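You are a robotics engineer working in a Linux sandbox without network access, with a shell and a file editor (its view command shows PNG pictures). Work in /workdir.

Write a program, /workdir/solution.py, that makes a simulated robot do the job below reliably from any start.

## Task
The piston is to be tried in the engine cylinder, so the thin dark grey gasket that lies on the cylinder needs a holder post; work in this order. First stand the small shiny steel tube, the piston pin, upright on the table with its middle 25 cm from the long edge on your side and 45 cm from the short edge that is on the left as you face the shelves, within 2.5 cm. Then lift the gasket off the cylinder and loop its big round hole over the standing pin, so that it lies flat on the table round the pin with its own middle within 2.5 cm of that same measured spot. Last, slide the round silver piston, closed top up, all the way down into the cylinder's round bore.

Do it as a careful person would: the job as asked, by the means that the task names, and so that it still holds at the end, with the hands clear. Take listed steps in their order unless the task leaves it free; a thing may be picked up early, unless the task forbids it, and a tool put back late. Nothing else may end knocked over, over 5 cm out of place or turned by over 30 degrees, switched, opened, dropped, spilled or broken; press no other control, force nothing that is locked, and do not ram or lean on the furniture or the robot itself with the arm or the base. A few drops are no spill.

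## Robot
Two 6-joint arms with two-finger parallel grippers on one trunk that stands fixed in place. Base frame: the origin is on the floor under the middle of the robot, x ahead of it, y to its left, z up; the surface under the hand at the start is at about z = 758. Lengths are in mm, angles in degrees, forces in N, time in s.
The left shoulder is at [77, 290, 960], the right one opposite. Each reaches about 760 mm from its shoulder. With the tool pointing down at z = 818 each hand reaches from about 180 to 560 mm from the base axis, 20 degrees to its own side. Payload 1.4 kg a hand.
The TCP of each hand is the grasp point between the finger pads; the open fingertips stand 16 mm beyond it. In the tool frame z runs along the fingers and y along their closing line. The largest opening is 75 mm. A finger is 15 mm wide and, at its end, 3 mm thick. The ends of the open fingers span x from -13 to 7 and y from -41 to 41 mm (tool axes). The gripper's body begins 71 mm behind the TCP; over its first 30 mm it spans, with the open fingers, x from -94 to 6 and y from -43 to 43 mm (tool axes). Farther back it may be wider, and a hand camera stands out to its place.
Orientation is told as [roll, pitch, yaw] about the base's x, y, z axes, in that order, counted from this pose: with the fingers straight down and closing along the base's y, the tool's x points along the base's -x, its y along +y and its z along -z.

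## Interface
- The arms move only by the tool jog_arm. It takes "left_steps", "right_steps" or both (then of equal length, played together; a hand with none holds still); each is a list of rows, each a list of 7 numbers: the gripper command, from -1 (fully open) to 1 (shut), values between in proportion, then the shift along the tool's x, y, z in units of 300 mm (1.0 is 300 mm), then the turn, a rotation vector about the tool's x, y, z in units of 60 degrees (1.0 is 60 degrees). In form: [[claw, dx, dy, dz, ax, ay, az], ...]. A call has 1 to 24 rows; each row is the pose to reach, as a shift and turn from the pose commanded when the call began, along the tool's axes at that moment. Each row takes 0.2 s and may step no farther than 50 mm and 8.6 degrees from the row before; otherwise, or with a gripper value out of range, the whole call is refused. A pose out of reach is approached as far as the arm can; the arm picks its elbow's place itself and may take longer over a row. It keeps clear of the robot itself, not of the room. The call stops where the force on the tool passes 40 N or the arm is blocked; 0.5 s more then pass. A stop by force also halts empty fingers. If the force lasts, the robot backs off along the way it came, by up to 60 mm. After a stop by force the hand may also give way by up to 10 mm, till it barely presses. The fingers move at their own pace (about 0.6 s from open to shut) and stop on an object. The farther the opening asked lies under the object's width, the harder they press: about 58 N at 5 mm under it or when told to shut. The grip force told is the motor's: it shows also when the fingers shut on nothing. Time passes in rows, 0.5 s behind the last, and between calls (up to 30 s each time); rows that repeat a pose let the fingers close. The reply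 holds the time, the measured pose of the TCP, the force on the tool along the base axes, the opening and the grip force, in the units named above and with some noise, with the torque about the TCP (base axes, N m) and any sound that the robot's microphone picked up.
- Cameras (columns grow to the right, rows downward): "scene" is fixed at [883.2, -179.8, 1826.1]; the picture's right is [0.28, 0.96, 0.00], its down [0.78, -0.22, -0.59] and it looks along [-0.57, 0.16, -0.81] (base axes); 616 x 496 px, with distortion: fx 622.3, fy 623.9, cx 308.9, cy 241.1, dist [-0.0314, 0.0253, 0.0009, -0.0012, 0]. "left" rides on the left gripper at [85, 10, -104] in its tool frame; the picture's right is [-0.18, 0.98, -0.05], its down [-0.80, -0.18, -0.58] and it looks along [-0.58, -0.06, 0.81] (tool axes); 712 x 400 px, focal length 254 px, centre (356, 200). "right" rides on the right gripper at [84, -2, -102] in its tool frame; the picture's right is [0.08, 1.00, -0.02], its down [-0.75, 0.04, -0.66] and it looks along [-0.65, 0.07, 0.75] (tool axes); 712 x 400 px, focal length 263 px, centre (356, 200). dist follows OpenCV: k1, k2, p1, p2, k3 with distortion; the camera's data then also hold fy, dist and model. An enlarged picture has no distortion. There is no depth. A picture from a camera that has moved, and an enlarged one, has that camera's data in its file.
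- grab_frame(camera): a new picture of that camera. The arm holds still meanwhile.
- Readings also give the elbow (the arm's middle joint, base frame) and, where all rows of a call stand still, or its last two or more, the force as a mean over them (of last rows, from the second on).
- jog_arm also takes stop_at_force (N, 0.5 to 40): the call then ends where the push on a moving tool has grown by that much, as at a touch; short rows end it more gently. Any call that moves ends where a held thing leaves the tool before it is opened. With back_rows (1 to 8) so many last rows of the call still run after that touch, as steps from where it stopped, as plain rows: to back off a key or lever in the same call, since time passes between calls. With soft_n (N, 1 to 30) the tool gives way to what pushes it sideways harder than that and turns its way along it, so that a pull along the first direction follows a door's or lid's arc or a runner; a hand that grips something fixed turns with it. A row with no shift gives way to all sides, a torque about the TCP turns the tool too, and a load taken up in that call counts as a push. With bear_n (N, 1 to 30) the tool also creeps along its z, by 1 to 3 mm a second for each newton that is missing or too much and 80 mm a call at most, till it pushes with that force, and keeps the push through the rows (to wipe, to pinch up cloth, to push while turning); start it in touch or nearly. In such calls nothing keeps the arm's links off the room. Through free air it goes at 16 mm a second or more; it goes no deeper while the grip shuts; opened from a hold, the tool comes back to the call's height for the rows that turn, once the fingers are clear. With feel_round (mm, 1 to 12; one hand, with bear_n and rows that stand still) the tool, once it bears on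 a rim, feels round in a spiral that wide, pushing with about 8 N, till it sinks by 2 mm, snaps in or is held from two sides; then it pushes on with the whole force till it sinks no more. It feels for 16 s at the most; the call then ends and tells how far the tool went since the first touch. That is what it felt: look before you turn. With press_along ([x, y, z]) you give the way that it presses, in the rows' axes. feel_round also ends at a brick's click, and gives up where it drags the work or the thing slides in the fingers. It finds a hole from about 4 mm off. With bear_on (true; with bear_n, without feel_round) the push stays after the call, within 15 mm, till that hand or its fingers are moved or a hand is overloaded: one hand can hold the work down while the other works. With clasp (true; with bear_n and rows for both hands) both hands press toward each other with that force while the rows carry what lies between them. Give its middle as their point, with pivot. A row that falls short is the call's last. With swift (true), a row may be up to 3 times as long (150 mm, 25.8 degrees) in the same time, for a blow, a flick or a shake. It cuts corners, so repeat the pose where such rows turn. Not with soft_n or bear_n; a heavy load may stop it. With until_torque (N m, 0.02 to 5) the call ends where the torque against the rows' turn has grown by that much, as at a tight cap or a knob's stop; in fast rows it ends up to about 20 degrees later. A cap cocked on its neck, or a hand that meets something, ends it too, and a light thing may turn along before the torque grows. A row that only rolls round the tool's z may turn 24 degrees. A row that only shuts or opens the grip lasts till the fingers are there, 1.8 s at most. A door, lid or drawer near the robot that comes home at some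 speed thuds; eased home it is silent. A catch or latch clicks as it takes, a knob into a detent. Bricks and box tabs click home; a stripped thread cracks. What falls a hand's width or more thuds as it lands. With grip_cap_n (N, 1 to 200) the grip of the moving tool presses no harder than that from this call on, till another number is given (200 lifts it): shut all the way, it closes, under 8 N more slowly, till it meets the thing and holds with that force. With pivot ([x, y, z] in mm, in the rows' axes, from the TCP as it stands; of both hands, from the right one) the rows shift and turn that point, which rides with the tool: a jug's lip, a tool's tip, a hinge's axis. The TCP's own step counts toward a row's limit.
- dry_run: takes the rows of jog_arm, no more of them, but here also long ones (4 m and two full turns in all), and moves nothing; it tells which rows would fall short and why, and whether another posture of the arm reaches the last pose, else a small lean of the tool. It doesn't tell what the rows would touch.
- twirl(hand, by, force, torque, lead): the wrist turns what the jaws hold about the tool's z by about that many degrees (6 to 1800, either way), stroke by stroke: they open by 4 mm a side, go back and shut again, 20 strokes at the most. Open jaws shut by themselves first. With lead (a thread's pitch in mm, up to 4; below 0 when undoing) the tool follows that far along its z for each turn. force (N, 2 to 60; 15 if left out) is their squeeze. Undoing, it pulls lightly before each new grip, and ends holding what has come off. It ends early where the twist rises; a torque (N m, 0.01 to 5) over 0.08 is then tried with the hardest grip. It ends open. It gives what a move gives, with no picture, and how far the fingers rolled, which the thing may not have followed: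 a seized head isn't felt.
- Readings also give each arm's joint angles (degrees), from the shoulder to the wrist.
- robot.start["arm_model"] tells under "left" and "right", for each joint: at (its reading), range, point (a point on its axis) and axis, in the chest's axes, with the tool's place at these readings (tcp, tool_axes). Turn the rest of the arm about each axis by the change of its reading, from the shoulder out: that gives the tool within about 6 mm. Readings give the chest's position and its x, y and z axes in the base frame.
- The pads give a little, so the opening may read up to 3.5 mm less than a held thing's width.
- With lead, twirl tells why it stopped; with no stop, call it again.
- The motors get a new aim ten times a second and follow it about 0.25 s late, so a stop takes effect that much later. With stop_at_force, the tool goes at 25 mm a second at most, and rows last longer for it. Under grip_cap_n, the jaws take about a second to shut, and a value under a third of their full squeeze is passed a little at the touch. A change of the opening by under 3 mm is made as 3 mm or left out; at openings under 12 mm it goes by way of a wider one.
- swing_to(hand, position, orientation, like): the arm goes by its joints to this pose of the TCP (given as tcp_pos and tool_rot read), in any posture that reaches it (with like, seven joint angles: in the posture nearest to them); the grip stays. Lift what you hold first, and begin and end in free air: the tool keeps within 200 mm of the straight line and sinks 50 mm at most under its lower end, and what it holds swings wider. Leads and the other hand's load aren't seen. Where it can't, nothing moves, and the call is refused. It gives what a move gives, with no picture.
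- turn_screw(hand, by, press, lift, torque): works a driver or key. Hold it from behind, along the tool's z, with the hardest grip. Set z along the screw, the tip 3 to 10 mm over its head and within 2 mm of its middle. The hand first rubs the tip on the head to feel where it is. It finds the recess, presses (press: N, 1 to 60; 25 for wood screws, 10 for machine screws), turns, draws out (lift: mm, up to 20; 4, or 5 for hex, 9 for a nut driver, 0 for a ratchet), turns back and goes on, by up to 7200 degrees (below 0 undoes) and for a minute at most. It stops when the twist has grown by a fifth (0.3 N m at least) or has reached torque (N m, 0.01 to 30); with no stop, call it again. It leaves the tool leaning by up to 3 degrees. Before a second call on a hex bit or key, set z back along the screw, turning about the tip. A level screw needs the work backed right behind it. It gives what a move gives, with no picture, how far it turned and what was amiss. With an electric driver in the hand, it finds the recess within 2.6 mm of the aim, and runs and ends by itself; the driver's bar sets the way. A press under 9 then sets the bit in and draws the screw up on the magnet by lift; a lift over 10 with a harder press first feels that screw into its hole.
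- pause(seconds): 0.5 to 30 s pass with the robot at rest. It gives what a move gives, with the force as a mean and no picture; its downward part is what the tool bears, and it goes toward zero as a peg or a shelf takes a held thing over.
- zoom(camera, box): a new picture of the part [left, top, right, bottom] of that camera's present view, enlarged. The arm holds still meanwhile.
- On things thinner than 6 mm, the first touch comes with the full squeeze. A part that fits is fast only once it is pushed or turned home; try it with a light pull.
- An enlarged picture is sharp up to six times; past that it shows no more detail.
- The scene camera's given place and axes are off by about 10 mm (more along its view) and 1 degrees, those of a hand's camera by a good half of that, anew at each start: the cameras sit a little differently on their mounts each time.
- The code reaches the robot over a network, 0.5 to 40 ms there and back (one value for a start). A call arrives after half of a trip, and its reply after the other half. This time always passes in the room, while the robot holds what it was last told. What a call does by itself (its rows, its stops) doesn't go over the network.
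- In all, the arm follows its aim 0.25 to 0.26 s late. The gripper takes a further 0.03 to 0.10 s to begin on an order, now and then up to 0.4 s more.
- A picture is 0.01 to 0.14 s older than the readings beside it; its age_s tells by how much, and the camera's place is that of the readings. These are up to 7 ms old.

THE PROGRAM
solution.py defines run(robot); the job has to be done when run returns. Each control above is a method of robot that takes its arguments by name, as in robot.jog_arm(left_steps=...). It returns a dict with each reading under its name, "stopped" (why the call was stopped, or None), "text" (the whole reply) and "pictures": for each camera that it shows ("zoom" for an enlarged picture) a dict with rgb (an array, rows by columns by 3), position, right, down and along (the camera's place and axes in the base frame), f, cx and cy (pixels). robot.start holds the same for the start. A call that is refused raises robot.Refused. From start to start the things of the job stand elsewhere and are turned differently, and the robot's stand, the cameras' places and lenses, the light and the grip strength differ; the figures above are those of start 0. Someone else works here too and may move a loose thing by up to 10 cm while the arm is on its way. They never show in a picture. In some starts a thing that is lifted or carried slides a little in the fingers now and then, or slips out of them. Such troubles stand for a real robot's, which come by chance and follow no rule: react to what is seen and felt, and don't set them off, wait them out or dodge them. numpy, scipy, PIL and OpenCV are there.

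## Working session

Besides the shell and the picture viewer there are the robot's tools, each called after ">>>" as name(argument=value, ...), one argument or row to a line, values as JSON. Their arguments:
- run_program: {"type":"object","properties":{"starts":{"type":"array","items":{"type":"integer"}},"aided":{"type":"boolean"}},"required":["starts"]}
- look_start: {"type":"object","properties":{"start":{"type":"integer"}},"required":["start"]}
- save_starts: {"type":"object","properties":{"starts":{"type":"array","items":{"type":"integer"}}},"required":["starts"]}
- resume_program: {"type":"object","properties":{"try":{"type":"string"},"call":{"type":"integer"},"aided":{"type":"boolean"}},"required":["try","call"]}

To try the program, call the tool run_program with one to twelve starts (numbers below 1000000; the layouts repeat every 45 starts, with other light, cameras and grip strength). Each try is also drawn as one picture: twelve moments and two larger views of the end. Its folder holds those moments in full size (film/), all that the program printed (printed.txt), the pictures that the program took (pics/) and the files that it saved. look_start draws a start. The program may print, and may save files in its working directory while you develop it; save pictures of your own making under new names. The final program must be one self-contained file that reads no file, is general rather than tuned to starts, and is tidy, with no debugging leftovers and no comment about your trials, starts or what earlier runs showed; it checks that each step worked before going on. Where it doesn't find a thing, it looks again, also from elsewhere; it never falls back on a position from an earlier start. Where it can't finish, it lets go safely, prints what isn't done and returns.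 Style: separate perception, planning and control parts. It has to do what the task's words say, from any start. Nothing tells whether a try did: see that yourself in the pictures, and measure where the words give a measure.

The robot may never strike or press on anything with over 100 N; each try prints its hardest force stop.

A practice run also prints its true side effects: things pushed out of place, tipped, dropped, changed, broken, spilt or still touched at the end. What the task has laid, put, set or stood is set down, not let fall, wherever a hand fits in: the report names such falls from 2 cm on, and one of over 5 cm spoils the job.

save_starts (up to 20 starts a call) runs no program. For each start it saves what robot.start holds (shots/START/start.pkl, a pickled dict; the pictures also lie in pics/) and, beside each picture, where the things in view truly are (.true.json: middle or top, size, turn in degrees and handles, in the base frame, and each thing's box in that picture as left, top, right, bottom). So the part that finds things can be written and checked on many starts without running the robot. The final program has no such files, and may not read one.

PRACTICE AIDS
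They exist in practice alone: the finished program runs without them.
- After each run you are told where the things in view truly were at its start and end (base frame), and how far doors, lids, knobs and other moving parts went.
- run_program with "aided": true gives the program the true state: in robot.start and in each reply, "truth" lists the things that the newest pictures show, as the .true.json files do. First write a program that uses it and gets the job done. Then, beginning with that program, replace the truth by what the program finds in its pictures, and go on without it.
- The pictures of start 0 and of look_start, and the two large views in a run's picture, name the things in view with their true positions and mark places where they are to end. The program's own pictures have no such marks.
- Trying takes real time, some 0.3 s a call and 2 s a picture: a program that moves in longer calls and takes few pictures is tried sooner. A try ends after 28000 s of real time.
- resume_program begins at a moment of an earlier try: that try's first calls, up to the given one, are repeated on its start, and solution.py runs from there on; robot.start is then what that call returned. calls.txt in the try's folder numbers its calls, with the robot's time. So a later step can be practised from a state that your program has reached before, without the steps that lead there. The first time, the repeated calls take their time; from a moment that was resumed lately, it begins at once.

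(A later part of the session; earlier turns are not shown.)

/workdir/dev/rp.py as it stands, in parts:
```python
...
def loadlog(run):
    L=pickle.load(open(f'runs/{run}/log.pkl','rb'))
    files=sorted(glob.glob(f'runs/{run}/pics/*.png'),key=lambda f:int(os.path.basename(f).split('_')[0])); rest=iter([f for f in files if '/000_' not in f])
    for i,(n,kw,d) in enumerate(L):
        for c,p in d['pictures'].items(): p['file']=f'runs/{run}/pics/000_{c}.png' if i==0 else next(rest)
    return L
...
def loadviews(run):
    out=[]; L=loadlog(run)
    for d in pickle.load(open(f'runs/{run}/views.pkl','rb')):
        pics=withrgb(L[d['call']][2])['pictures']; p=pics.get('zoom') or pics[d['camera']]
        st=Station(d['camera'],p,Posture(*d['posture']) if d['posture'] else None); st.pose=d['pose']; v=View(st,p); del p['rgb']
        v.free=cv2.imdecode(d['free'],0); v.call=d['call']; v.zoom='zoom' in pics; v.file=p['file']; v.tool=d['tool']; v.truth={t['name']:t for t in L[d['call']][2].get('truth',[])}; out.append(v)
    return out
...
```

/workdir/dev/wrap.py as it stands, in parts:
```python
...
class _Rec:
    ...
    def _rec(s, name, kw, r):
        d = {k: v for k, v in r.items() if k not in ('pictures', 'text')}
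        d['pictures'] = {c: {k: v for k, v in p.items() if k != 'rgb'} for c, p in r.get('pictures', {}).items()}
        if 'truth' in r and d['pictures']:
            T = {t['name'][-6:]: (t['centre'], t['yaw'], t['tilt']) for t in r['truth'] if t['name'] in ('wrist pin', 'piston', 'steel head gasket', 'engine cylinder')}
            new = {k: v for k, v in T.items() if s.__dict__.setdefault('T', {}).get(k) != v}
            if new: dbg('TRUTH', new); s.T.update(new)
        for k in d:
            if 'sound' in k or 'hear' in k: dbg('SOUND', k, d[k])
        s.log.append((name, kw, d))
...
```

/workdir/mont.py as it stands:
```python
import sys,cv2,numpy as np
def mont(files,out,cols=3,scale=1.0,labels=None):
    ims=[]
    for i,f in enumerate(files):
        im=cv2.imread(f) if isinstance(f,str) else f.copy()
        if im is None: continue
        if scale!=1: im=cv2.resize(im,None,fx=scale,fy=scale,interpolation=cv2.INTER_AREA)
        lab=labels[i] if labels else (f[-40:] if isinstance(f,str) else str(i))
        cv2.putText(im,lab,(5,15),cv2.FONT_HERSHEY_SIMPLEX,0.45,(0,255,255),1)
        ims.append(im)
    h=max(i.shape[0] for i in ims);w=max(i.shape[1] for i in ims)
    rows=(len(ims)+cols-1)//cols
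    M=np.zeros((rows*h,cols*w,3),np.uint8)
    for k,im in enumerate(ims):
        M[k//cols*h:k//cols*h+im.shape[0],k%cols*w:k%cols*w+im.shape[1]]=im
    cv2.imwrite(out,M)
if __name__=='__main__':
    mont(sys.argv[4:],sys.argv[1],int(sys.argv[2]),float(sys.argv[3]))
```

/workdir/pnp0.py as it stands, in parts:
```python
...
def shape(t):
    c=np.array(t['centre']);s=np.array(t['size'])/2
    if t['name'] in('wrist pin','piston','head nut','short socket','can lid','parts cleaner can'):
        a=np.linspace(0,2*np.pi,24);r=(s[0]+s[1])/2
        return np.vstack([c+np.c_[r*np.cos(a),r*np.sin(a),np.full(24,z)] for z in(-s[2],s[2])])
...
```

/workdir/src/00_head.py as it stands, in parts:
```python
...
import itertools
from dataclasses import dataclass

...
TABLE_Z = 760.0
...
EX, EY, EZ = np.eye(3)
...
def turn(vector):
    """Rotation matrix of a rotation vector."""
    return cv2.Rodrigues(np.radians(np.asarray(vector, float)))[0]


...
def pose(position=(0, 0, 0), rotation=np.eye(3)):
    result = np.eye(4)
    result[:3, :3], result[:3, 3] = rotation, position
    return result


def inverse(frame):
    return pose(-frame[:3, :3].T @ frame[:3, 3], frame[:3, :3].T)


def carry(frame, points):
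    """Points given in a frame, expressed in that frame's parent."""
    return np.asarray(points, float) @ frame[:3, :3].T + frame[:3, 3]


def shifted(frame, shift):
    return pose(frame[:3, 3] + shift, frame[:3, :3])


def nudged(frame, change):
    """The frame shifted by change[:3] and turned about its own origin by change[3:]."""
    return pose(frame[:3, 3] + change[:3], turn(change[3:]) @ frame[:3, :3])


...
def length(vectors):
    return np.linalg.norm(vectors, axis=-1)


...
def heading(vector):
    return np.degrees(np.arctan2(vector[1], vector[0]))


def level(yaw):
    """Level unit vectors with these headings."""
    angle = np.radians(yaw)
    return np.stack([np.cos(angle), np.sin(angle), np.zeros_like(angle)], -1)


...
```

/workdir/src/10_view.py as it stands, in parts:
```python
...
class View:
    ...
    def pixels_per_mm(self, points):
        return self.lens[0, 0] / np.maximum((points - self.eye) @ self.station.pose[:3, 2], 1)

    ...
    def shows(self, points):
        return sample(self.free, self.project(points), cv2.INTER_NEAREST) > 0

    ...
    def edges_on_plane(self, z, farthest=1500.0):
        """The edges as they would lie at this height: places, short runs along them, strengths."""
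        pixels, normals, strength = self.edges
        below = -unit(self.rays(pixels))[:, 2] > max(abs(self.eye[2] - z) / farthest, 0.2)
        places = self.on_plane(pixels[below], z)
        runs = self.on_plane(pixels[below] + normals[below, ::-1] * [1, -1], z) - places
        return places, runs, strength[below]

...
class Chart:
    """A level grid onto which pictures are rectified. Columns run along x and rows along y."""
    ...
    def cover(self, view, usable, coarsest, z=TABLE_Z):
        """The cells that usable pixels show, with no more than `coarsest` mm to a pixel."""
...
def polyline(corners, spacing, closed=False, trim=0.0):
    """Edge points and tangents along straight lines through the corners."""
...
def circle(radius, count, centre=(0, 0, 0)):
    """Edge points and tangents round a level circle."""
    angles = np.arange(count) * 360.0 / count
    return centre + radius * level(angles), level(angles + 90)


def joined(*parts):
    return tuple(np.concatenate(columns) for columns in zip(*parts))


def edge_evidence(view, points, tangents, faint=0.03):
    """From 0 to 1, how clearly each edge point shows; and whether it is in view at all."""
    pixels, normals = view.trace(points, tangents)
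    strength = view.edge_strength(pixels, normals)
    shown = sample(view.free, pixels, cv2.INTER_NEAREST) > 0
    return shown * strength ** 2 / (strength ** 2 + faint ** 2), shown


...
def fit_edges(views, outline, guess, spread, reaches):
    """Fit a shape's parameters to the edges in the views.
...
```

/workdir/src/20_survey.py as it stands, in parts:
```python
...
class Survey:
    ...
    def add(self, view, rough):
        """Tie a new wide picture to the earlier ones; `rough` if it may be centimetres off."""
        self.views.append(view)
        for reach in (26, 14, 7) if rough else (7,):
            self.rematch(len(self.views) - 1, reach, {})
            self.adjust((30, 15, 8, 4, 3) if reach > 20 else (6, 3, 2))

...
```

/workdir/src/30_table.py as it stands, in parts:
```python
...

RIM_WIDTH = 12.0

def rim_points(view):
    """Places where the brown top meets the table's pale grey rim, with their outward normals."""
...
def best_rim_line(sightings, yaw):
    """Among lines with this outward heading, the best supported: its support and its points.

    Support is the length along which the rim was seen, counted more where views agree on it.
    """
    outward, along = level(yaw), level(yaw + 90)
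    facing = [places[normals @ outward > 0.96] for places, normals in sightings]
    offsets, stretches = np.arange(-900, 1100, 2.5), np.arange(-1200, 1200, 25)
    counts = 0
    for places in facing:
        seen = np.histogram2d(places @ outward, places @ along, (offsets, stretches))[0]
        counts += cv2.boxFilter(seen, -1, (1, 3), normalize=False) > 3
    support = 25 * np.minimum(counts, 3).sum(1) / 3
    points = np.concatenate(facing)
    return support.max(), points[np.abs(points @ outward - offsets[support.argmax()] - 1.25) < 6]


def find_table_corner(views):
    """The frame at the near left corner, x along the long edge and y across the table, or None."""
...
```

View /workdir/v/a.png

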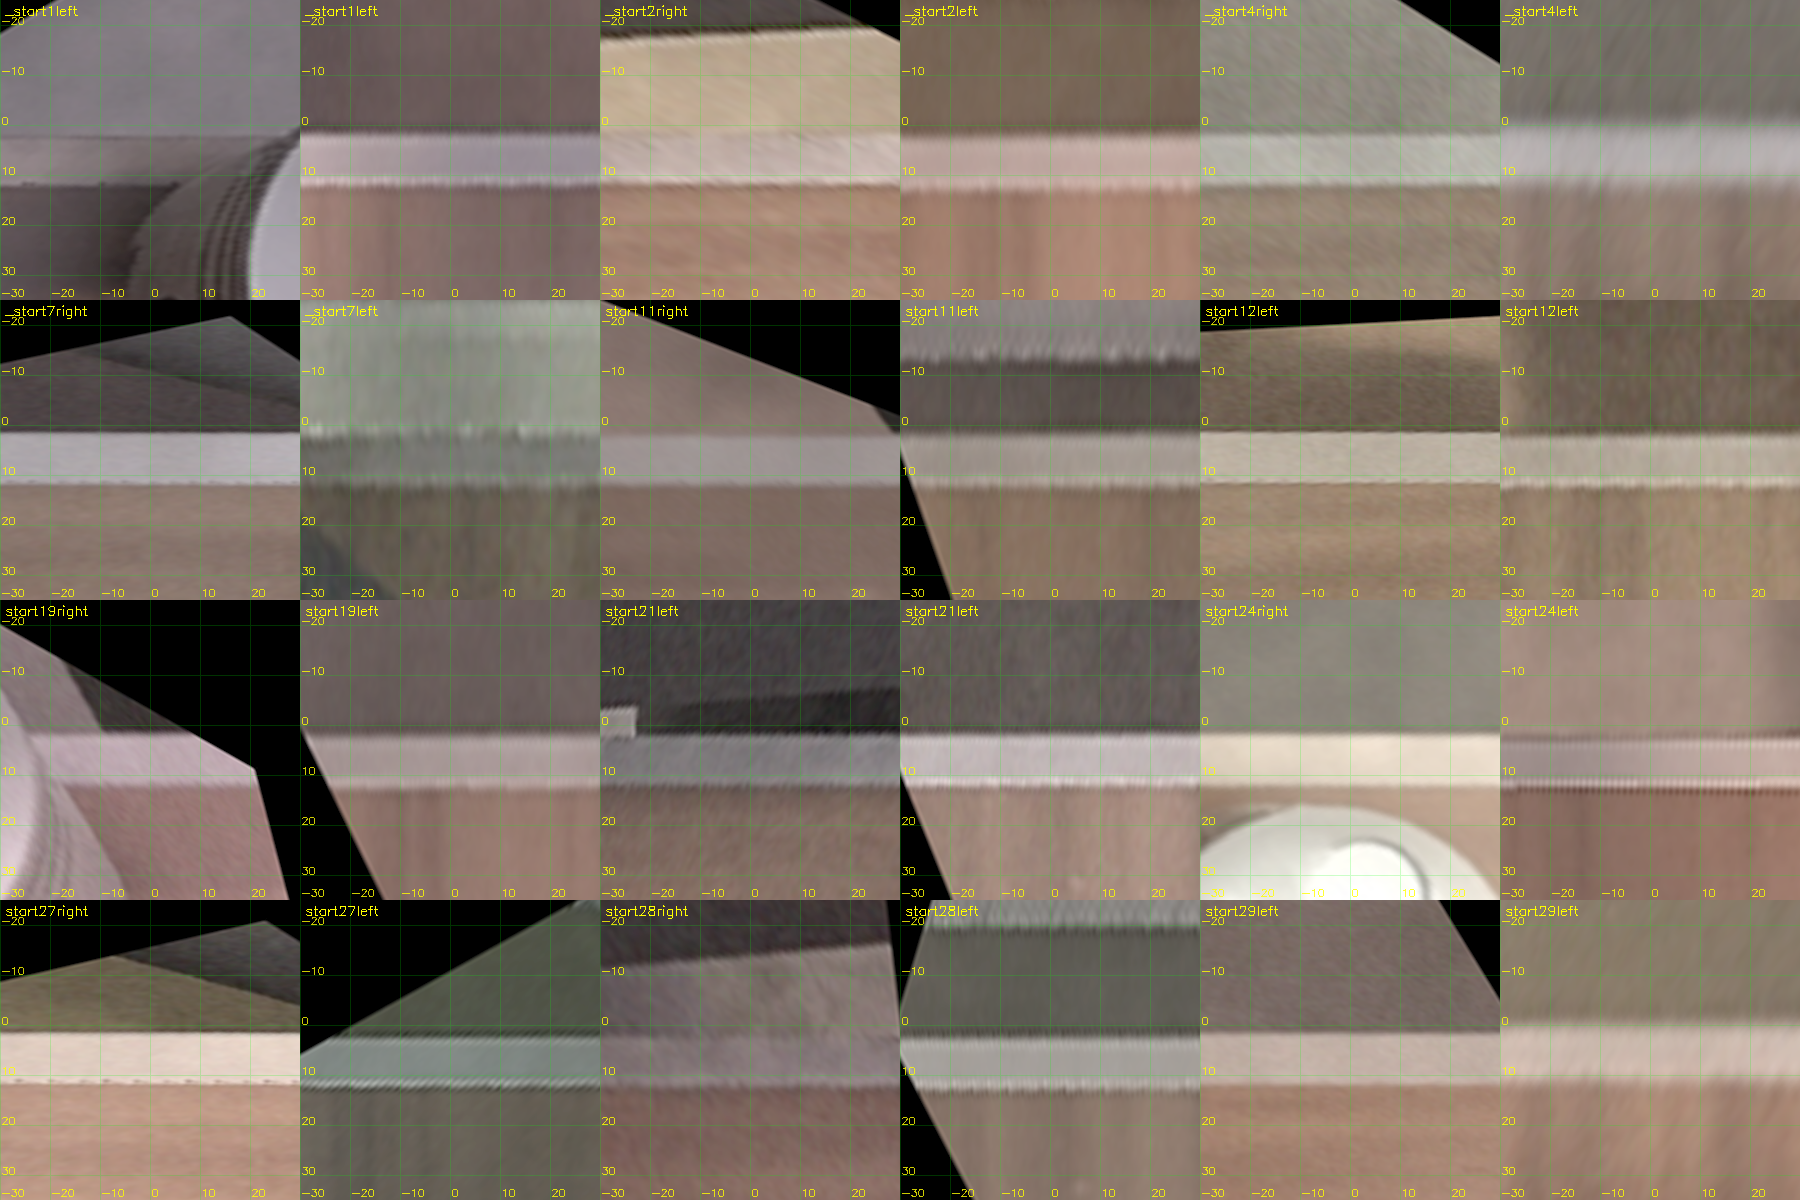

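```bash
cd /workdir && sed -i 's/RIM_WIDTH = 12.0/RIM_WIDTH = 10.0/' src/30_table.py && cat > src/35_things.py <<'E'
# ======================================================================================
# Perception: the things
# ======================================================================================

@dataclass(eq=False)
class Shape:
    """A kind of thing at its usual size. Its origin is the middle of the circle on its top."""

    name: str
    height: float
    circles: tuple
    details: list
    barrel: bool
    symmetry: float
    least_support: float

    def __post_init__(self):
        self.radius = self.circles[0]
        self.face = joined(*(circle(r, 16 + int(r)) for r in self.circles), *self.details)


def mirrored(half):
    """The corners of a level outline that is symmetric about its x axis."""
    return [(x, y, 0) for x, y in half] + [(x, -y, 0) for x, y in half[::-1]]


DECK = mirrored([(-50.7, 25.2), (-25.3, 50.6), (25.9, 50.7), (58.8, 47.7), (75, 41.9), (82.2, 21)])
SLOT = mirrored([(52.8, 29.3), (72.3, 29.3)])
DECK_DETAILS = [polyline(DECK, 5, closed=True), polyline(SLOT, 5, closed=True, trim=3),
                *(circle(3.9, 6, hole) for hole in mirrored([(-30.3, 32.2), (26.8, 34.6)]))]
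POCKETS = [circle(9.9, 12, middle) for middle in mirrored([(-12.75, 12.75), (12.75, 12.75)])]

PIN = Shape("pin", 45.5, (6.9, 4.1), [], True, 1, 0.6)
PISTON = Shape("piston", 38.0, (32.0,), POCKETS, True, 90, 0.5)
GASKET = Shape("gasket", 1.2, (33.1, 36.9), DECK_DETAILS, False, 360, 0.5)
CYLINDER = Shape("cylinder", 66.7, (32.3,), DECK_DETAILS, False, 360, 0.5)


@dataclass
class Thing:
    """A shape as found: its frame, its size and the share of its outline that the pictures show."""

    shape: Shape
    frame: np.ndarray
    scale: float = 1.0
    support: float = 0.0

    @property
    def top(self):
        return self.frame[:3, 3]

    @property
    def axis(self):
        return self.frame[:3, 2]

    @property
    def yaw(self):
        return heading(self.frame[:3, 0])

    @property
    def radius(self):
        return self.scale * self.shape.radius

    @property
    def height(self):
        return self.scale * self.shape.height

    @property
    def foot(self):
        return self.top - self.height * self.axis

    def at(self, points):
        """Where points of the usual-sized shape are on this thing."""
        return carry(self.frame, self.scale * np.array(points, float))

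    def moved(self, motion):
        return replace(self, frame=motion @ self.frame)

    def outline(self, view):
        """Edge points, their tangents, and which of them face the view."""
        points, tangents = self.shape.face
        eye = carry(inverse(self.frame), view.eye) / self.scale
        facing = np.full(len(points), eye[2] > 0.1 * length(eye) or not self.shape.barrel)
        if self.shape.barrel:
            radius, height = self.shape.radius, self.shape.height
            half = np.degrees(np.arccos(min(1.0, radius / length(eye[:2]))))
            depths = np.linspace(0.15, 0.8, 10)[:, None, None] * height * EZ
            sides = (radius * level(heading(eye) + np.array([half, -half])) - depths).reshape(-1, 3)
            points, tangents = joined((points, tangents), (sides, np.tile(EZ, (len(sides), 1))))
            facing = np.r_[facing, np.full(len(sides), half > 50)]
        return self.at(points), tangents @ self.frame[:3, :3].T, facing

    def evidence(self, views):
        """How clearly, from 0 to 1, the views show edges where this thing has them."""
        found = [edge_evidence(view, *self.outline(view)[:2]) for view in views]
        return sum(clear.sum() for clear, _ in found) / (sum(shown.sum() for _, shown in found) + 20)


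def fit(thing, views, reach=3.0, shift=(5, 5, 1), tilt=0.0, size=0.0):
    """The thing fitted to the views; shift, tilt and size say how uncertain each still is."""
    def changed(values):
        growth = values[6] * (thing.top[2] - TABLE_Z) * EZ
        return replace(thing, frame=shifted(nudged(thing.frame, values[:6]), growth),
                       scale=thing.scale * (1 + values[6]))

    spread = np.r_[shift, tilt, tilt, 5.0, size]
    reaches = [max(0.5, reach * share) for share in (1, 0.7, 0.45, 0.3, 0.2, 0)]
    values, shares = fit_edges(views, lambda v, view: changed(v).outline(view), np.zeros(7),
                               spread, reaches)
    support = shares[:, 0] @ shares[:, 1] / max(shares[:, 0].sum(), 0.4)
    return replace(changed(values), support=support)


def edge_field(views, chart, z):
    """The views' mean edge directions, as doubled angles, in the plane at height z."""
    field, seen = np.zeros((*chart.size[::-1], 2), np.float32), np.zeros(chart.size[::-1], np.float32)
    for view in views:
        places, runs, strength = view.edges_on_plane(z, 2.0 * view.lens[0, 0])
        cells = ((places[:, :2] - chart.low) / chart.cell).round().astype(int)
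        inside = ((cells >= 0) & (cells < chart.size)).all(1)
        weight = length(runs) * strength ** 2 / (strength ** 2 + 0.04 ** 2)
        votes = weight[:, None] * level(2 * heading(runs.T))[:, :2]
        np.add.at(field, tuple(cells[inside, ::-1].T), votes[inside])
        seen += chart.cover(view, view.free, 3.0, z)
    return cv2.GaussianBlur(field, (0, 0), 1.0) / (seen[..., None] + 1)


def round_places(shape, views, chart, rest, count):
    """The likeliest places of the shape's circles; its foot is `rest` times its scale up."""
    found = []
    for scale in np.arange(0.92, 1.16, 0.03):
        z = TABLE_Z + scale * (rest + shape.height)
        field = edge_field(views, chart, z)
        for size in np.arange(0.93, 1.08, 0.035) if rest else [scale]:
            reach = int(size * max(shape.circles) / chart.cell) + 2
            kernel = np.zeros((2 * reach + 1, 2 * reach + 1, 2), np.float32)
            points, tangents = joined(*(circle(size * r / chart.cell, 360) for r in shape.circles))
            np.add.at(kernel, tuple((points[:, 1::-1].round().astype(int) + reach).T),
                      level(2 * heading(tangents.T))[:, :2] / len(points))
            score = sum(cv2.filter2D(field[..., i], -1, kernel[..., i], borderType=0) for i in (0, 1))
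            peaks = np.argwhere((score == cv2.dilate(score, np.ones((9, 9)))) & (score > 0.02))
            found += [Thing(shape, pose(chart.places(peak[::-1], z)), size, score[tuple(peak)])
                      for peak in peaks[np.argsort(-score[tuple(peaks.T)])[:count]]]
    best = []
    for thing in sorted(found, key=lambda thing: -thing.support):
        if all(length(thing.top - other.top) > 12 for other in best):
            best.append(thing)
    return best[:count]


def search(shape, views, low, high, rest=0.0, count=4):
    """Upright things of this shape that the views may show in a region, the likeliest first."""
    things = []
    for guess in round_places(shape, views, Chart(low, high, 1.2), rest, count):
        near = [view for view in views if view.shows(guess.at(shape.face[0])).mean() > 0.5]
        near = sorted(near, key=lambda view: -view.pixels_per_mm(guess.top))[:4]
        turns = [replace(guess, frame=pose(guess.top, turn(yaw * EZ)))
                 for yaw in np.arange(0, shape.symmetry, 2)]
        turned = max(turns, key=lambda thing: thing.evidence(near))
        things.append(fit(turned, near, shift=(5, 5, 1 + rest / 20), size=0.04))
        dbg('   cand', shape.name, guess.top, guess.support, '->', things[-1].top, things[-1].yaw, things[-1].scale, things[-1].support)  #DBG
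    return sorted(things, key=lambda thing: -thing.support)


E
sed -i 's/from dataclasses import dataclass/from dataclasses import dataclass, replace/' src/00_head.py
cat > dev/t.py <<'E'
exec(open('/workdir/dev/rp.py').read())
import io,contextlib
L=[]
def dbg(*a):
    if a[0]=='   cand': L.append((round(float(a[3]),2),round(float(a[-1]),2)))
for r in runs(9)[1:]:
    V=loadviews(r); T={t['name']:t for t in loadlog(r)[0][2]['truth']}
    F=find_table_corner([v for v in V if not v.zoom]); A=[];B=[]
    for sh,rest,n in ((PIN,0,'wrist pin'),(PISTON,0,'piston'),(GASKET,66.7,'steel head gasket')):
        t=time.time(); L.clear(); th=search(sh,V,(120,-360),(860,420),rest)[0]; g=T.get(n)
        print(r[4:],sh.name,th.top.round(1),round(th.yaw),round(th.scale,3),L,g and (g['centre'][:2],g['size'],g['foot_top_z'][1]-T['piston']['foot_top_z'][0]),round(time.time()-t,1))
        if g: A.append(th.at((15.75,0,0))[:2] if rest else th.top[:2]); B.append(g['centre'][:2])
    if 'folding table top' in T:
        a=np.array(A)@[1,1j]; b=np.array(B)@[1,1j]; k=np.vdot(a-a.mean(),b-b.mean())/np.vdot(a-a.mean(),a-a.mean()); k1=k/abs(k)
        s=(carry(F,(450,250,0))[:2]@[1,1j]-a.mean())*k1+b.mean(); tt=T['folding table top']
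        print('     SPOT rel centre',np.round((s-np.array(tt['top'][:2])@[1,1j])/k1/np.exp(1j*np.radians(heading(F[:3,0]))),1),'scale',abs(k).round(4))
E
python3 dev/t.py
```

```text
start2 pin [590.5 265.1 804.4] 0 0.983 [(0.3, 0.8), (0.23, 0.32), (0.2, 0.33), (0.19, 0.56)] ([601.0, 271.0], [14.0, 13.0, 44.0], 45.0) 2.7
start2 piston [256.4  42.8 798.4] 72 1.01 [(0.35, 0.88), (0.21, 0.37), (0.19, 0.22), (0.16, 0.14)] ([270.0, 47.0], [64.0, 64.0, 38.0], 39.0) 2.6
start2 gasket [481.5  -8.6 828.9] -88 0.959 [(0.32, 0.86), (0.18, 0.4), (0.16, 0.27), (0.13, 0.27)] ([495.0, -17.0], [128.0, 99.0, 1.0], 69.0) 3.8
     SPOT rel centre (-469.4-219.6j) scale 0.9954
start4 pin [733.4  51.4 805. ] 0 0.988 [(0.32, 0.79), (0.26, 0.41), (0.23, 0.58), (0.19, 0.44)] ([728.0, 71.0], [14.0, 13.0, 47.0], 47.0) 3.9
start4 piston [408.7 -51.  800.1] 33 1.104 [(0.29, 0.85), (0.19, 0.24), (0.12, 0.35), (0.12, 0.27)] ([408.0, -41.0], [70.0, 70.0, 42.0], 41.0) 3.8
start4 gasket [ 571.  -163.3  833.7] -98 0.957 [(0.33, 0.86), (0.19, 0.26), (0.17, 0.82), (0.14, 0.26)] ([570.0, -163.0], [127.0, 98.0, 1.0], 74.0) 4.9
     SPOT rel centre (-468.3-218.2j) scale 0.9963
start7 pin [556.   79.4 803.3] 0 0.983 [(0.59, 0.27), (0.55, 0.28), (0.28, 0.93), (0.28, 0.19)] ([559.0, 77.0], [14.0, 14.0, 43.0], 44.0) 3.8
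start7 piston [ 426.2 -213.9  796.9] 31 0.987 [(0.39, 0.83), (0.23, 0.27), (0.22, 0.36), (0.22, 0.26)] ([428.0, -216.0], [63.0, 63.0, 37.0], 38.0) 3.5
start7 gasket [490.3 -30.7 826.7] -48 1.021 [(0.37, 0.82), (0.19, 0.27), (0.18, 0.26), (0.16, 0.27)] ([504.0, -45.0], [137.0, 105.0, 1.0], 67.0) 4.8
start11 pin [675.8 290.9 806.1] 0 1.027 [(0.34, 0.88), (0.32, 0.25), (0.26, 0.36), (0.25, 0.31)] ([675.0, 301.0], [15.0, 14.0, 45.0], 46.0) 2.5
start11 piston [298.   96.5 796.7] 30 1.001 [(0.31, 0.86), (0.23, 0.31), (0.2, 0.26), (0.17, 0.15)] ([302.0, 98.0], [64.0, 64.0, 38.0], 38.0) 2.4
start11 gasket [542.4  36.8 827.8] -85 0.962 [(0.34, 0.84), (0.16, 0.24), (0.14, 0.29), (0.13, 0.46)] ([549.0, 29.0], [129.0, 99.0, 1.0], 68.0) 3.6
     SPOT rel centre (-468-217.4j) scale 0.9992
start12 pin [606.2 -90.9 804.8] 0 0.985 [(0.28, 0.84), (0.22, 0.35), (0.2, 0.27), (0.2, 0.15)] ([615.0, -74.0], [14.0, 14.0, 44.0], 44.0) 2.5
start12 piston [ 354.7 -186.1  801.5] 9 1.121 [(0.35, 0.82), (0.28, 0.36), (0.17, 0.22), (0.16, 0.18)] ([368.0, -176.0], [71.0, 71.0, 42.0], 42.0) 2.6
start12 gasket [ 543.9 -199.5  835.3] -98 0.992 [(0.32, 0.93), (0.23, 0.75), (0.18, 0.34), (0.16, 0.37)] ([555.0, -199.0], [132.0, 102.0, 1.0], 76.0) 3.6
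     SPOT rel centre (-469.6-219.2j) scale 0.9942
start19 pin [808.  -80.8 807.3] 0 1.03 [(0.29, 0.26), (0.29, 0.23), (0.28, 0.16), (0.28, 0.23)] ([536.0, 105.0], [16.0, 15.0, 44.0], 44.0) 2.2
start19 piston [814.  -96.5 796.8] 77 0.962 [(0.27, 0.2), (0.26, 0.18), (0.25, 0.23), (0.24, 0.28)] ([252.0, 3.0], [64.0, 64.0, 38.0], 38.0) 2.2
start19 gasket [536.5 -28.3 826.5] -87 0.992 [(0.25, 0.33), (0.22, 0.29), (0.2, 0.26), (0.2, 0.27)] ([544.0, -31.0], [137.0, 105.0, 1.0], 68.0) 3.4
     SPOT rel centre (-70.7+40.2j) scale 0.6058
start21 pin [781.8 -83.2 811.2] 0 1.127 [(0.38, 0.31), (0.3, 0.32), (0.3, 0.28), (0.29, 0.19)] None 2.5
start21 piston [225.6 -30.3 797.9] 59 0.998 [(0.34, 0.9), (0.33, 0.25), (0.31, 0.26), (0.27, 0.33)] None 2.4
start21 gasket [367.1 -93.2 827.7] -86 0.947 [(0.35, 0.91), (0.27, 0.25), (0.24, 0.26), (0.22, 0.28)] None 3.5
start24 pin [561.9  -4.8 806.3] 0 1.047 [(0.38, 0.32), (0.36, 0.43), (0.32, 0.98), (0.28, 0.37)] ([556.0, -6.0], [15.0, 14.0, 46.0], 47.0) 2.6
start24 piston [ 314.6 -150.5  800.2] 70 1.058 [(0.31, 0.86), (0.3, 0.28), (0.22, 0.32), (0.2, 0.23)] ([308.0, -152.0], [68.0, 68.0, 40.0], 41.0) 2.6
start24 gasket [ 631.4 -123.   831.8] -84 1.013 [(0.4, 0.89), (0.28, 0.42), (0.26, 0.45), (0.25, 0.28)] ([627.0, -140.0], [136.0, 105.0, 1.0], 73.0) 3.9
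     SPOT rel centre (-467.7-217.3j) scale 1.002
start27 pin [428.4 129.1 803.1] 0 1.029 [(0.42, 0.16), (0.37, 0.21), (0.33, 0.93), (0.29, 0.34)] ([433.0, 128.0], [16.0, 15.0, 43.0], 43.0) 3.2
start27 piston [ 478.8 -224.1  797.3] 34 1.006 [(0.4, 0.81), (0.26, 0.29), (0.24, 0.31), (0.22, 0.31)] ([481.0, -226.0], [64.0, 64.0, 38.0], 38.0) 3.0
start27 gasket [509.2 -36.6 827.9] -47 0.953 [(0.32, 0.86), (0.21, 0.33), (0.19, 0.31), (0.18, 0.33)] ([523.0, -49.0], [129.0, 99.0, 1.0], 69.0) 4.3
     SPOT rel centre (-465.6-217.6j) scale 1.0015
start28 pin [493.3 167.3 806.3] 0 1.066 [(0.28, 0.43), (0.26, 0.7), (0.23, 0.4), (0.18, 0.46)] ([488.0, 178.0], [16.0, 15.0, 46.0], 46.0) 3.2
start28 piston [237.6 -89.1 798.5] 1 1.014 [(0.32, 0.71), (0.23, 0.28), (0.23, 0.42), (0.2, 0.4)] ([240.0, -85.0], [65.0, 65.0, 38.0], 38.0) 3.0
start28 gasket [354.5 -52.4 829. ] -87 1.027 [(0.32, 0.75), (0.16, 0.28), (0.13, 0.25), (0.13, 0.26)] ([357.0, -60.0], [138.0, 106.0, 1.0], 69.0) 4.1
     SPOT rel centre (-469.4-218.1j) scale 0.9969
start29 pin [736.9  28.  803.2] 0 0.971 [(0.48, 0.87), (0.29, 0.23), (0.28, 0.27), (0.23, 0.22)] ([736.0, 45.0], [14.0, 13.0, 43.0], 43.0) 2.7
start29 piston [427.7 -78.6 797.7] 63 1.011 [(0.31, 0.88), (0.25, 0.25), (0.25, 0.47), (0.19, 0.22)] ([429.0, -69.0], [65.0, 65.0, 38.0], 39.0) 2.6
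start29 gasket [ 598.7 -200.3  828.2] -96 0.96 [(0.42, 0.93), (0.24, 0.28), (0.2, 0.29), (0.16, 0.21)] ([602.0, -201.0], [129.0, 99.0, 1.0], 69.0) 3.9
     SPOT rel centre (-468.4-217.6j) scale 0.9998
```

```bash
cd /workdir && python3 - <<'E'
import cv2,numpy as np
from mont import mont
im=cv2.imread('start0/pics/000_scene.png'); a=cv2.resize(im[320:365,380:616],None,fx=6,fy=6,interpolation=cv2.INTER_CUBIC)
l=cv2.imread('start0/pics/000_left.png'); l=cv2.resize(l,None,fx=2,fy=2,interpolation=cv2.INTER_CUBIC)
cv2.imwrite('v/a.png',np.vstack([cv2.copyMakeBorder(a,0,0,0,8,0),l]))
E
ls start0 start0/pics runs/009_start27 runs/009_start27/film
cat > dev/t.py <<'E'
exec(open('/workdir/dev/rp.py').read())
for r in runs(9)[1:]:
    V=loadviews(r); F=find_table_corner([v for v in V if not v.zoom]); yaw=heading(F[:3,0])
    S=[rim_points(v) for v in V]
    s,p=best_rim_line(S,yaw+90); s2,p2=best_rim_line(S,yaw)
    print(r,round(s),len(p) and np.median(carry(inverse(F),p)[:,1]).round(1),round(s2),len(p2) and np.median(carry(inverse(F),p2)[:,0]).round(1))
E
sed -i 's/np.arange(-900, 1100, 2.5)/np.arange(-900, 1400, 2.5)/' src/30_table.py; python3 dev/t.py; sed -i 's/np.arange(-900, 1400, 2.5)/np.arange(-900, 1100, 2.5)/' src/30_table.py
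```

```text
runs/009_start27:
calls.txt
dbg.txt
film
film.png
log.pkl
pics
printed.txt
solution.py
views.pkl

runs/009_start27/film:
00_0s.png
01_6s.png
02_11s.png
03_16s.png
04_22s.png
05_29s.png
06_37s.png
07_43s.png
08_50s.png
09_57s.png
10_62s.png
11_65s.png

start0:
pics

start0/pics:
000_left.json
000_left.png
000_right.json
000_right.png
000_scene.json
000_scene.png
009_start2 775 1.2 167 1641.2
009_start4 600 928.4 292 0.1
009_start7 542 0.3 133 97.3
009_start11 917 -0.6 192 80.2
009_start12 1292 0.4 358 -0.7
009_start19 142 287.4 175 46.8
009_start21 325 923.4 150 827.0
009_start24 192 315.3 158 78.4
009_start27 350 -0.5 125 806.0
009_start28 567 928.8 175 1100.4
009_start29 108 363.2 175 97.2
```

View /workdir/v/a.png

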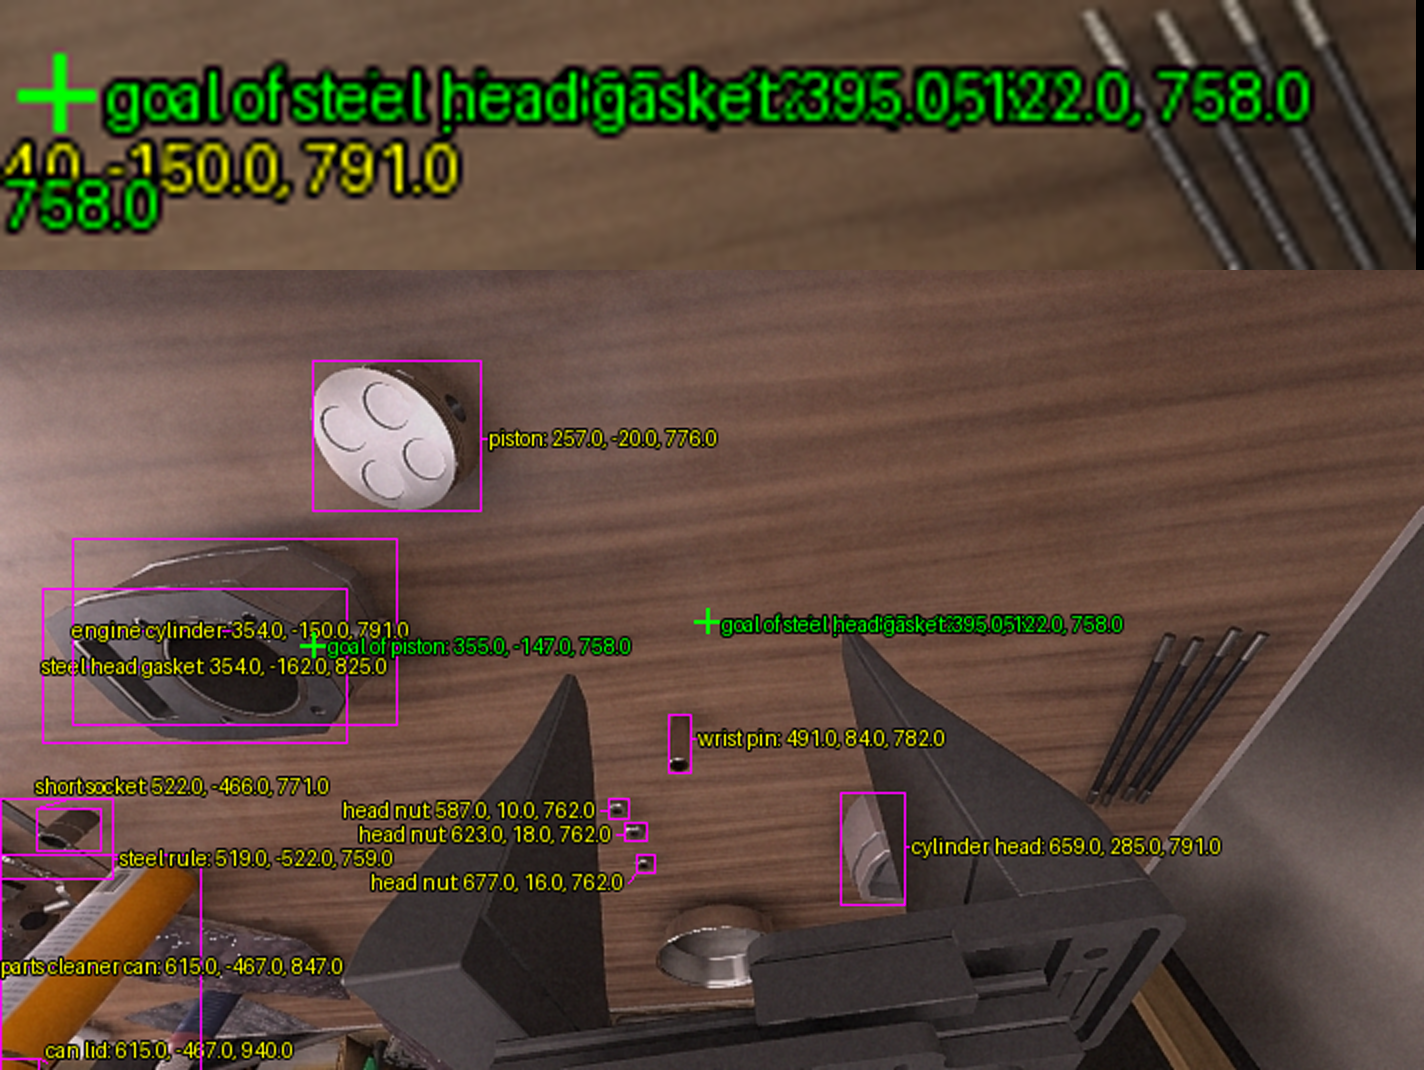

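>>> look_start(
  start=24,
)

```text
time: 0.0
left_tcp_pos: [308.4, 123.6, 958.0]
left_tool_rot: [-0.2, 0.2, -0.3]
left_ft_force: [-1.0, 0.4, 0.2]
left_torque: [-0.03, 0.0, 0.01]
left_width: 75.0
left_gripper_force: 0.1
left_joint angles: [30.9, 15.4, 0.0, 92.1, 72.6, 89.7, 30.7]
left_elbow: [137.1, 254.0, 1215.0]
right_tcp_pos: [333.1, -209.6, 985.5]
right_tool_rot: [0.4, 0.2, 0.1]
right_ft_force: [-0.1, 0.1, 0.1]
right_torque: [0.0, 0.01, -0.02]
right_width: 75.0
right_gripper_force: 0.0
right_joint angles: [15.7, 12.7, 0.0, 89.3, 78.1, 89.5, 15.6]
right_elbow: [134.9, -279.0, 1217.9]
chest position: [0.1, 0.0, 960.0]
chest axes: [[1.0, -0.0001, 0.0], [0.0001, 1.0, 0.0], [0.0, 0.0, 1.0]]
pictures: runs/010_start24/pics/000_scene.png, runs/010_start24/pics/000_right.png, runs/010_start24/pics/000_left.png
```

>>> look_start(
  start=27,
)

```text
time: 0.0
left_tcp_pos: [263.5, 462.8, 998.8]
left_tool_rot: [0.2, 0.0, 0.1]
left_ft_force: [-0.3, 0.8, -0.5]
left_torque: [0.0, 0.0, 0.01]
left_width: 74.9
left_gripper_force: 0.0
left_joint angles: [-33.3, 5.2, 0.0, 94.9, 79.7, 90.2, -33.2]
left_elbow: [97.0, 324.0, 1223.0]
right_tcp_pos: [357.0, -166.9, 955.4]
right_tool_rot: [0.5, 0.1, 0.0]
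right_ft_force: [-0.1, -0.2, 0.0]
right_torque: [0.02, 0.02, 0.07]
right_width: 74.9
right_gripper_force: 0.0
right_joint angles: [21.1, 20.8, 0.0, 85.6, 73.6, 89.5, 21.2]
right_elbow: [166.1, -258.8, 1207.1]
chest position: [0.1, -0.1, 960.1]
chest axes: [[1.0, 0.0, 0.0], [0.0, 1.0, 0.0], [0.0, 0.0, 1.0]]
pictures: runs/011_start27/pics/000_scene.png, runs/011_start27/pics/000_right.png, runs/011_start27/pics/000_left.png
```

>>> look_start(
  start=11,
)

```text
time: 0.0
left_tcp_pos: [286.5, 270.4, 1013.5]
left_tool_rot: [-0.1, 0.2, 0.1]
left_ft_force: [-0.3, 0.9, -0.3]
left_torque: [0.0, -0.02, -0.01]
left_width: 74.9
left_gripper_force: 0.1
left_joint angles: [6.2, 0.5, 0.0, 96.5, 83.1, 89.9, 6.2]
left_elbow: [82.1, 298.3, 1224.1]
right_tcp_pos: [269.1, -47.1, 958.1]
right_tool_rot: [0.1, -0.2, 0.2]
right_ft_force: [-1.3, -0.7, 0.5]
right_torque: [0.02, -0.04, 0.01]
right_width: 74.9
right_gripper_force: 0.0
right_joint angles: [45.0, 18.8, 0.0, 87.6, 73.4, 90.1, 44.8]
right_elbow: [134.0, -225.9, 1210.0]
chest position: [-0.0, 0.0, 960.1]
chest axes: [[1.0, 0.0, 0.0], [0.0, 1.0, 0.0], [0.0, 0.0, 1.0]]
pictures: runs/012_start11/pics/000_scene.png, runs/012_start11/pics/000_right.png, runs/012_start11/pics/000_left.png
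```

>>> look_start(
  start=29,
)

```text
time: 0.0
left_tcp_pos: [316.3, 96.8, 952.5]
left_tool_rot: [0.1, 0.7, -0.3]
left_ft_force: [-0.4, -0.3, -0.6]
left_torque: [-0.02, 0.03, 0.0]
left_width: 75.1
left_gripper_force: 0.1
left_joint angles: [34.0, 20.8, 0.0, 86.3, 73.6, 89.7, 33.7]
left_elbow: [154.0, 236.0, 1207.1]
right_tcp_pos: [297.1, -151.0, 1002.9]
right_tool_rot: [0.6, 0.0, -0.1]
right_ft_force: [0.4, 0.1, -0.4]
right_torque: [0.02, 0.01, 0.03]
right_width: 75.1
right_gripper_force: 0.1
right_joint angles: [27.6, 10.0, 0.0, 88.5, 81.3, 89.5, 27.7]
right_elbow: [118.0, -268.9, 1220.2]
chest position: [0.1, 0.0, 959.9]
chest axes: [[1.0, 0.0001, 0.0], [-0.0001, 1.0, 0.0], [0.0, 0.0, 1.0]]
pictures: runs/013_start29/pics/000_scene.png, runs/013_start29/pics/000_right.png, runs/013_start29/pics/000_left.png
```

```bash
cd /workdir && python3 - <<'E'
import cv2,numpy as np,glob
from mont import mont
ims=[];lab=[]
for r in ('010_start24','011_start27','012_start11','013_start29'):
    for c in ('scene','left','right'):
        im=cv2.imread(f'runs/{r}/pics/000_{c}.png').astype(int); m=((im[...,1]>150)&(im[...,0]<60)&(im[...,2]<60)).astype(np.uint8)
        n,_,st,_=cv2.connectedComponentsWithStats(cv2.dilate(m,np.ones((1,15))))
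        if n>1:
            x,y,w,h,_=max(st[1:].tolist(),key=lambda s:s[2])
            if w>190: ims.append(cv2.resize(im[y:y+min(h,22),x:x+min(w,250)].astype(np.uint8),None,fx=5,fy=5,interpolation=cv2.INTER_CUBIC)); lab.append(r); break
mont(ims,'v/a.png',1,labels=lab)
E
```

```text
(no output)
```

View /workdir/v/a.png

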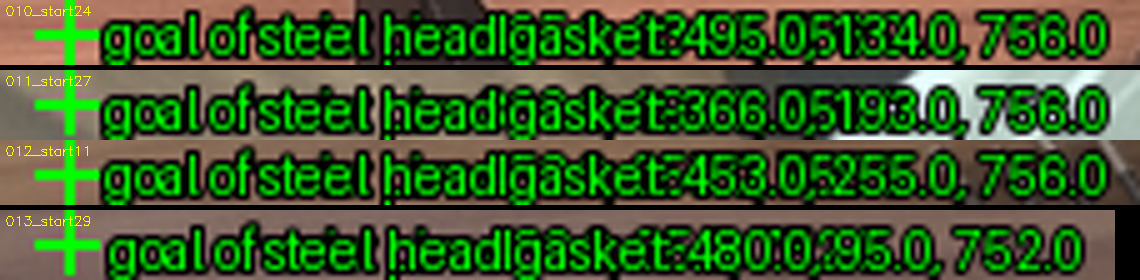

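```bash
cd /workdir && tail -4 runs/009_start19/dbg.txt; python3 mont.py v/a.png 4 0.75 runs/009_start{2,4,7,11,12,19,21,24,27,28,29}/pics/04?_scene.png
```

```text
 [ -1.13   0.8    0.45  -0.03  -0.09   0.26]
 [ -1.34  -0.48  -1.26  -0.05   0.37   0.06]
 [-18.53 -10.97  -6.71   0.43  -1.23  -2.79]]
45 real 116.15 cpu 16.23
```

View /workdir/v/a.png

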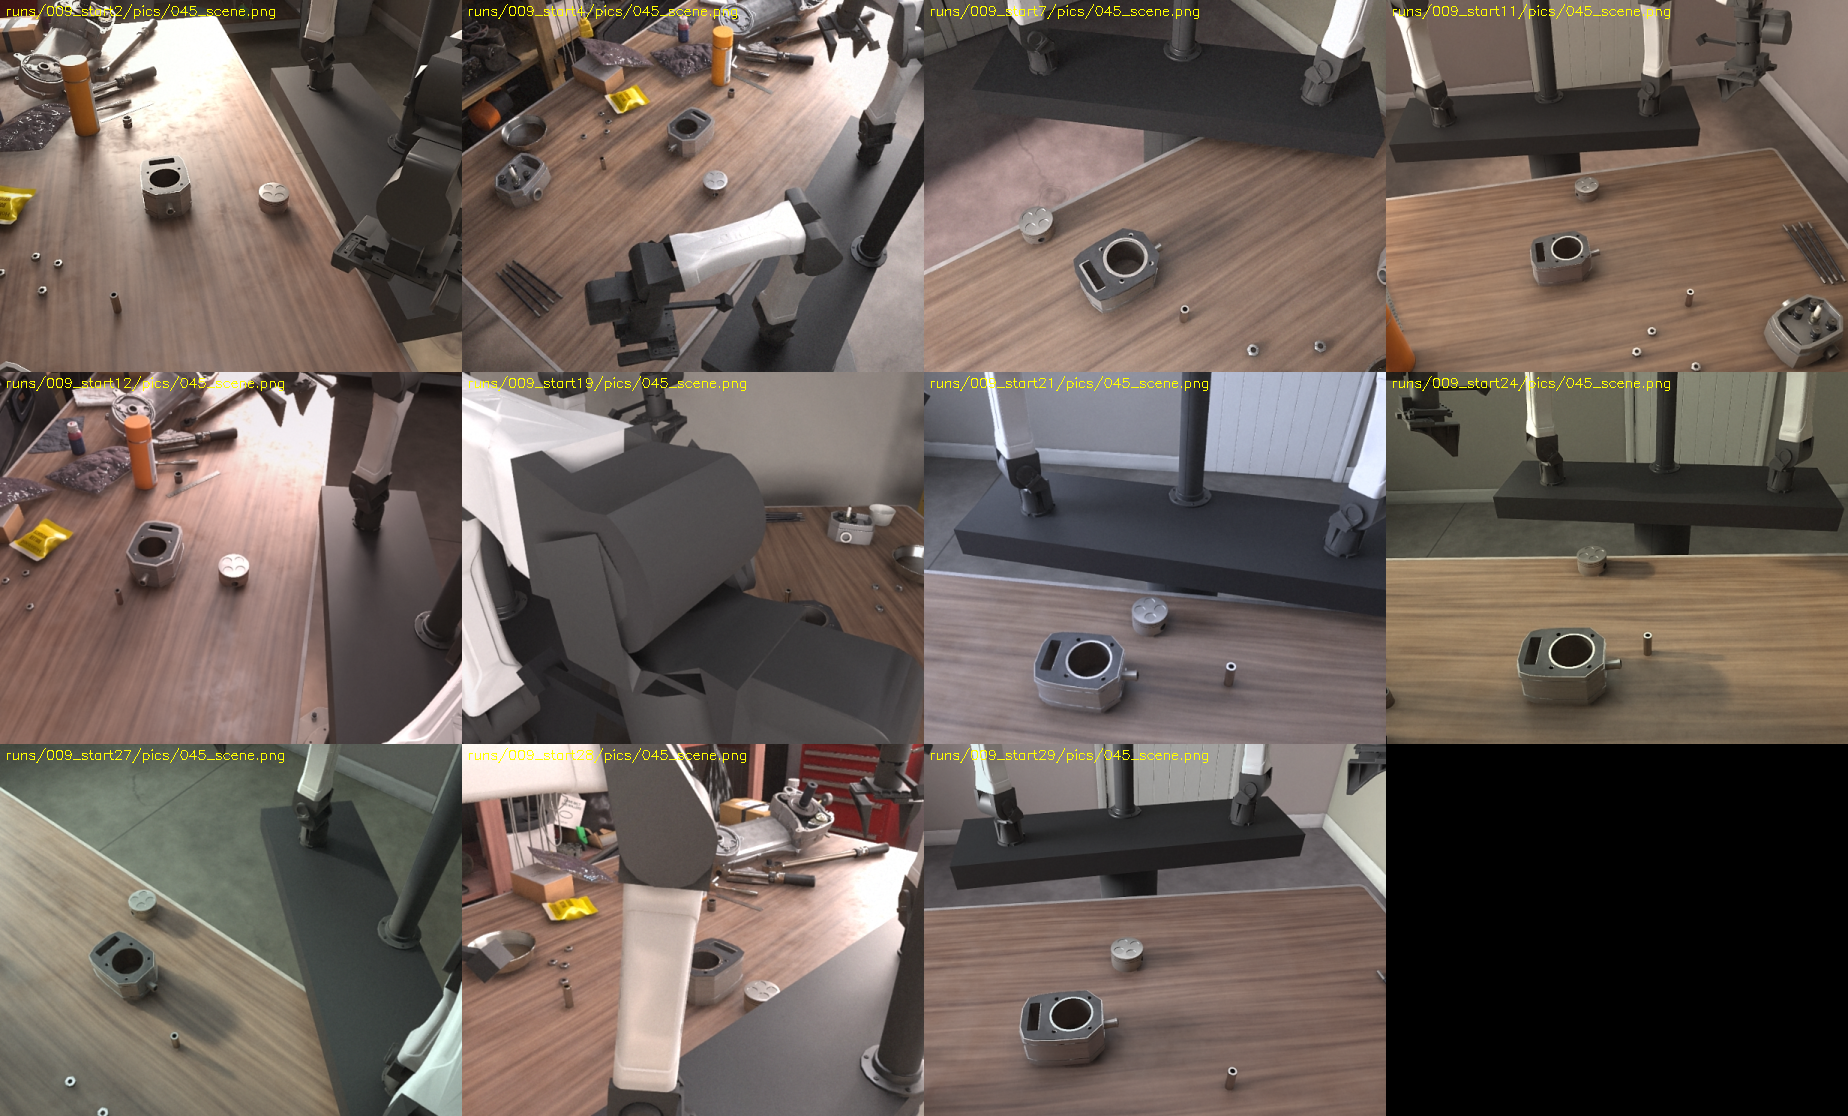

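```bash
cd /workdir && python3 - <<'E'
s=open('src/35_things.py').read()
s=s.replace("(seen[..., None] + 1)","(seen[..., None] + 2)")
open('src/35_things.py','w').write(s)
E
cat > dev/t.py <<'E'
exec(open('/workdir/dev/rp.py').read())
L=[]
def dbg(*a):
    if a[0]=='   cand': L.append('%d/%d'%(100*a[3],100*a[-1]))
    if a[0]=='table': L.append('%d %d'%a[2:])
for r in runs(9)[1:]:
    V=[v for v in loadviews(r) if v.station.camera!='scene']; T={t['name']:t for t in loadlog(r)[0][2]['truth']}
    L.clear(); F=find_table_corner(V); o=[r[4:],*L]
    for sh,rest,n in ((PIN,0,'wrist pin'),(PISTON,0,'piston'),(GASKET,66.7,'steel head gasket')):
        L.clear(); th=search(sh,V,(120,-360),(860,420),rest)[0]; g=T.get(n)
        o+=['|',g and round(length((th.at((15.75,0,0)) if rest else th.top)[:2]-g['centre'][:2])),round(th.scale,3),*L]
    print(*o)
E
python3 dev/t.py
```

```text
start2 733 716 | 13 0.981 23/80 19/38 17/29 16/23 | 14 1.015 27/81 13/31 13/36 12/28 | 14 0.96 28/90 13/25 12/25 11/23
start4 775 633 | 19 0.998 26/75 16/29 14/31 14/23 | 10 1.103 25/81 16/35 15/36 12/24 | 15 0.959 29/85 21/86 13/22 12/30
start7 575 366 | 4 0.987 29/27 27/27 21/85 13/18 | 3 0.989 35/70 13/33 11/26 11/35 | 5 0.937 30/51 21/45 11/21 9/27
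start11 925 725 | 10 1.011 22/76 18/23 16/32 14/14 | 4 1.001 26/86 14/30 11/29 11/20 | 9 0.965 28/87 17/46 13/32 11/26
start12 666 725 | 19 0.975 24/78 14/27 12/24 11/26 | 17 1.122 21/70 13/31 10/32 9/24 | 21 0.993 26/73 16/43 13/33 11/36
start19 858 633 | 13 0.974 19/53 14/26 14/22 14/16 | 10 1.009 23/79 13/28 13/20 13/18 | 15 0.954 28/44 18/34 13/26 10/28
start21 475 691 | None 1.047 22/80 19/31 15/32 14/28 | None 1.0 26/81 17/24 17/28 14/23 | None 0.944 27/83 14/24 12/25 11/29
start24 950 808 | 6 1.036 23/79 18/32 17/42 14/36 | 6 1.066 24/83 14/27 11/19 11/31 | 6 1.011 31/77 22/61 15/28 13/41
start27 750 450 | 5 1.029 29/88 20/16 18/21 14/33 | 3 1.005 30/70 13/29 12/31 12/26 | 4 0.956 28/88 12/22 11/28 10/24
start28 358 825 | 12 1.076 21/72 20/31 15/26 14/33 | 5 1.021 26/81 20/39 19/36 18/27 | 9 1.028 31/84 11/27 10/25 10/25
start29 708 716 | 16 0.948 41/83 18/81 17/33 15/30 | 9 1.014 28/89 12/24 11/24 9/19 | 15 0.959 26/71 18/42 11/30 11/30
```

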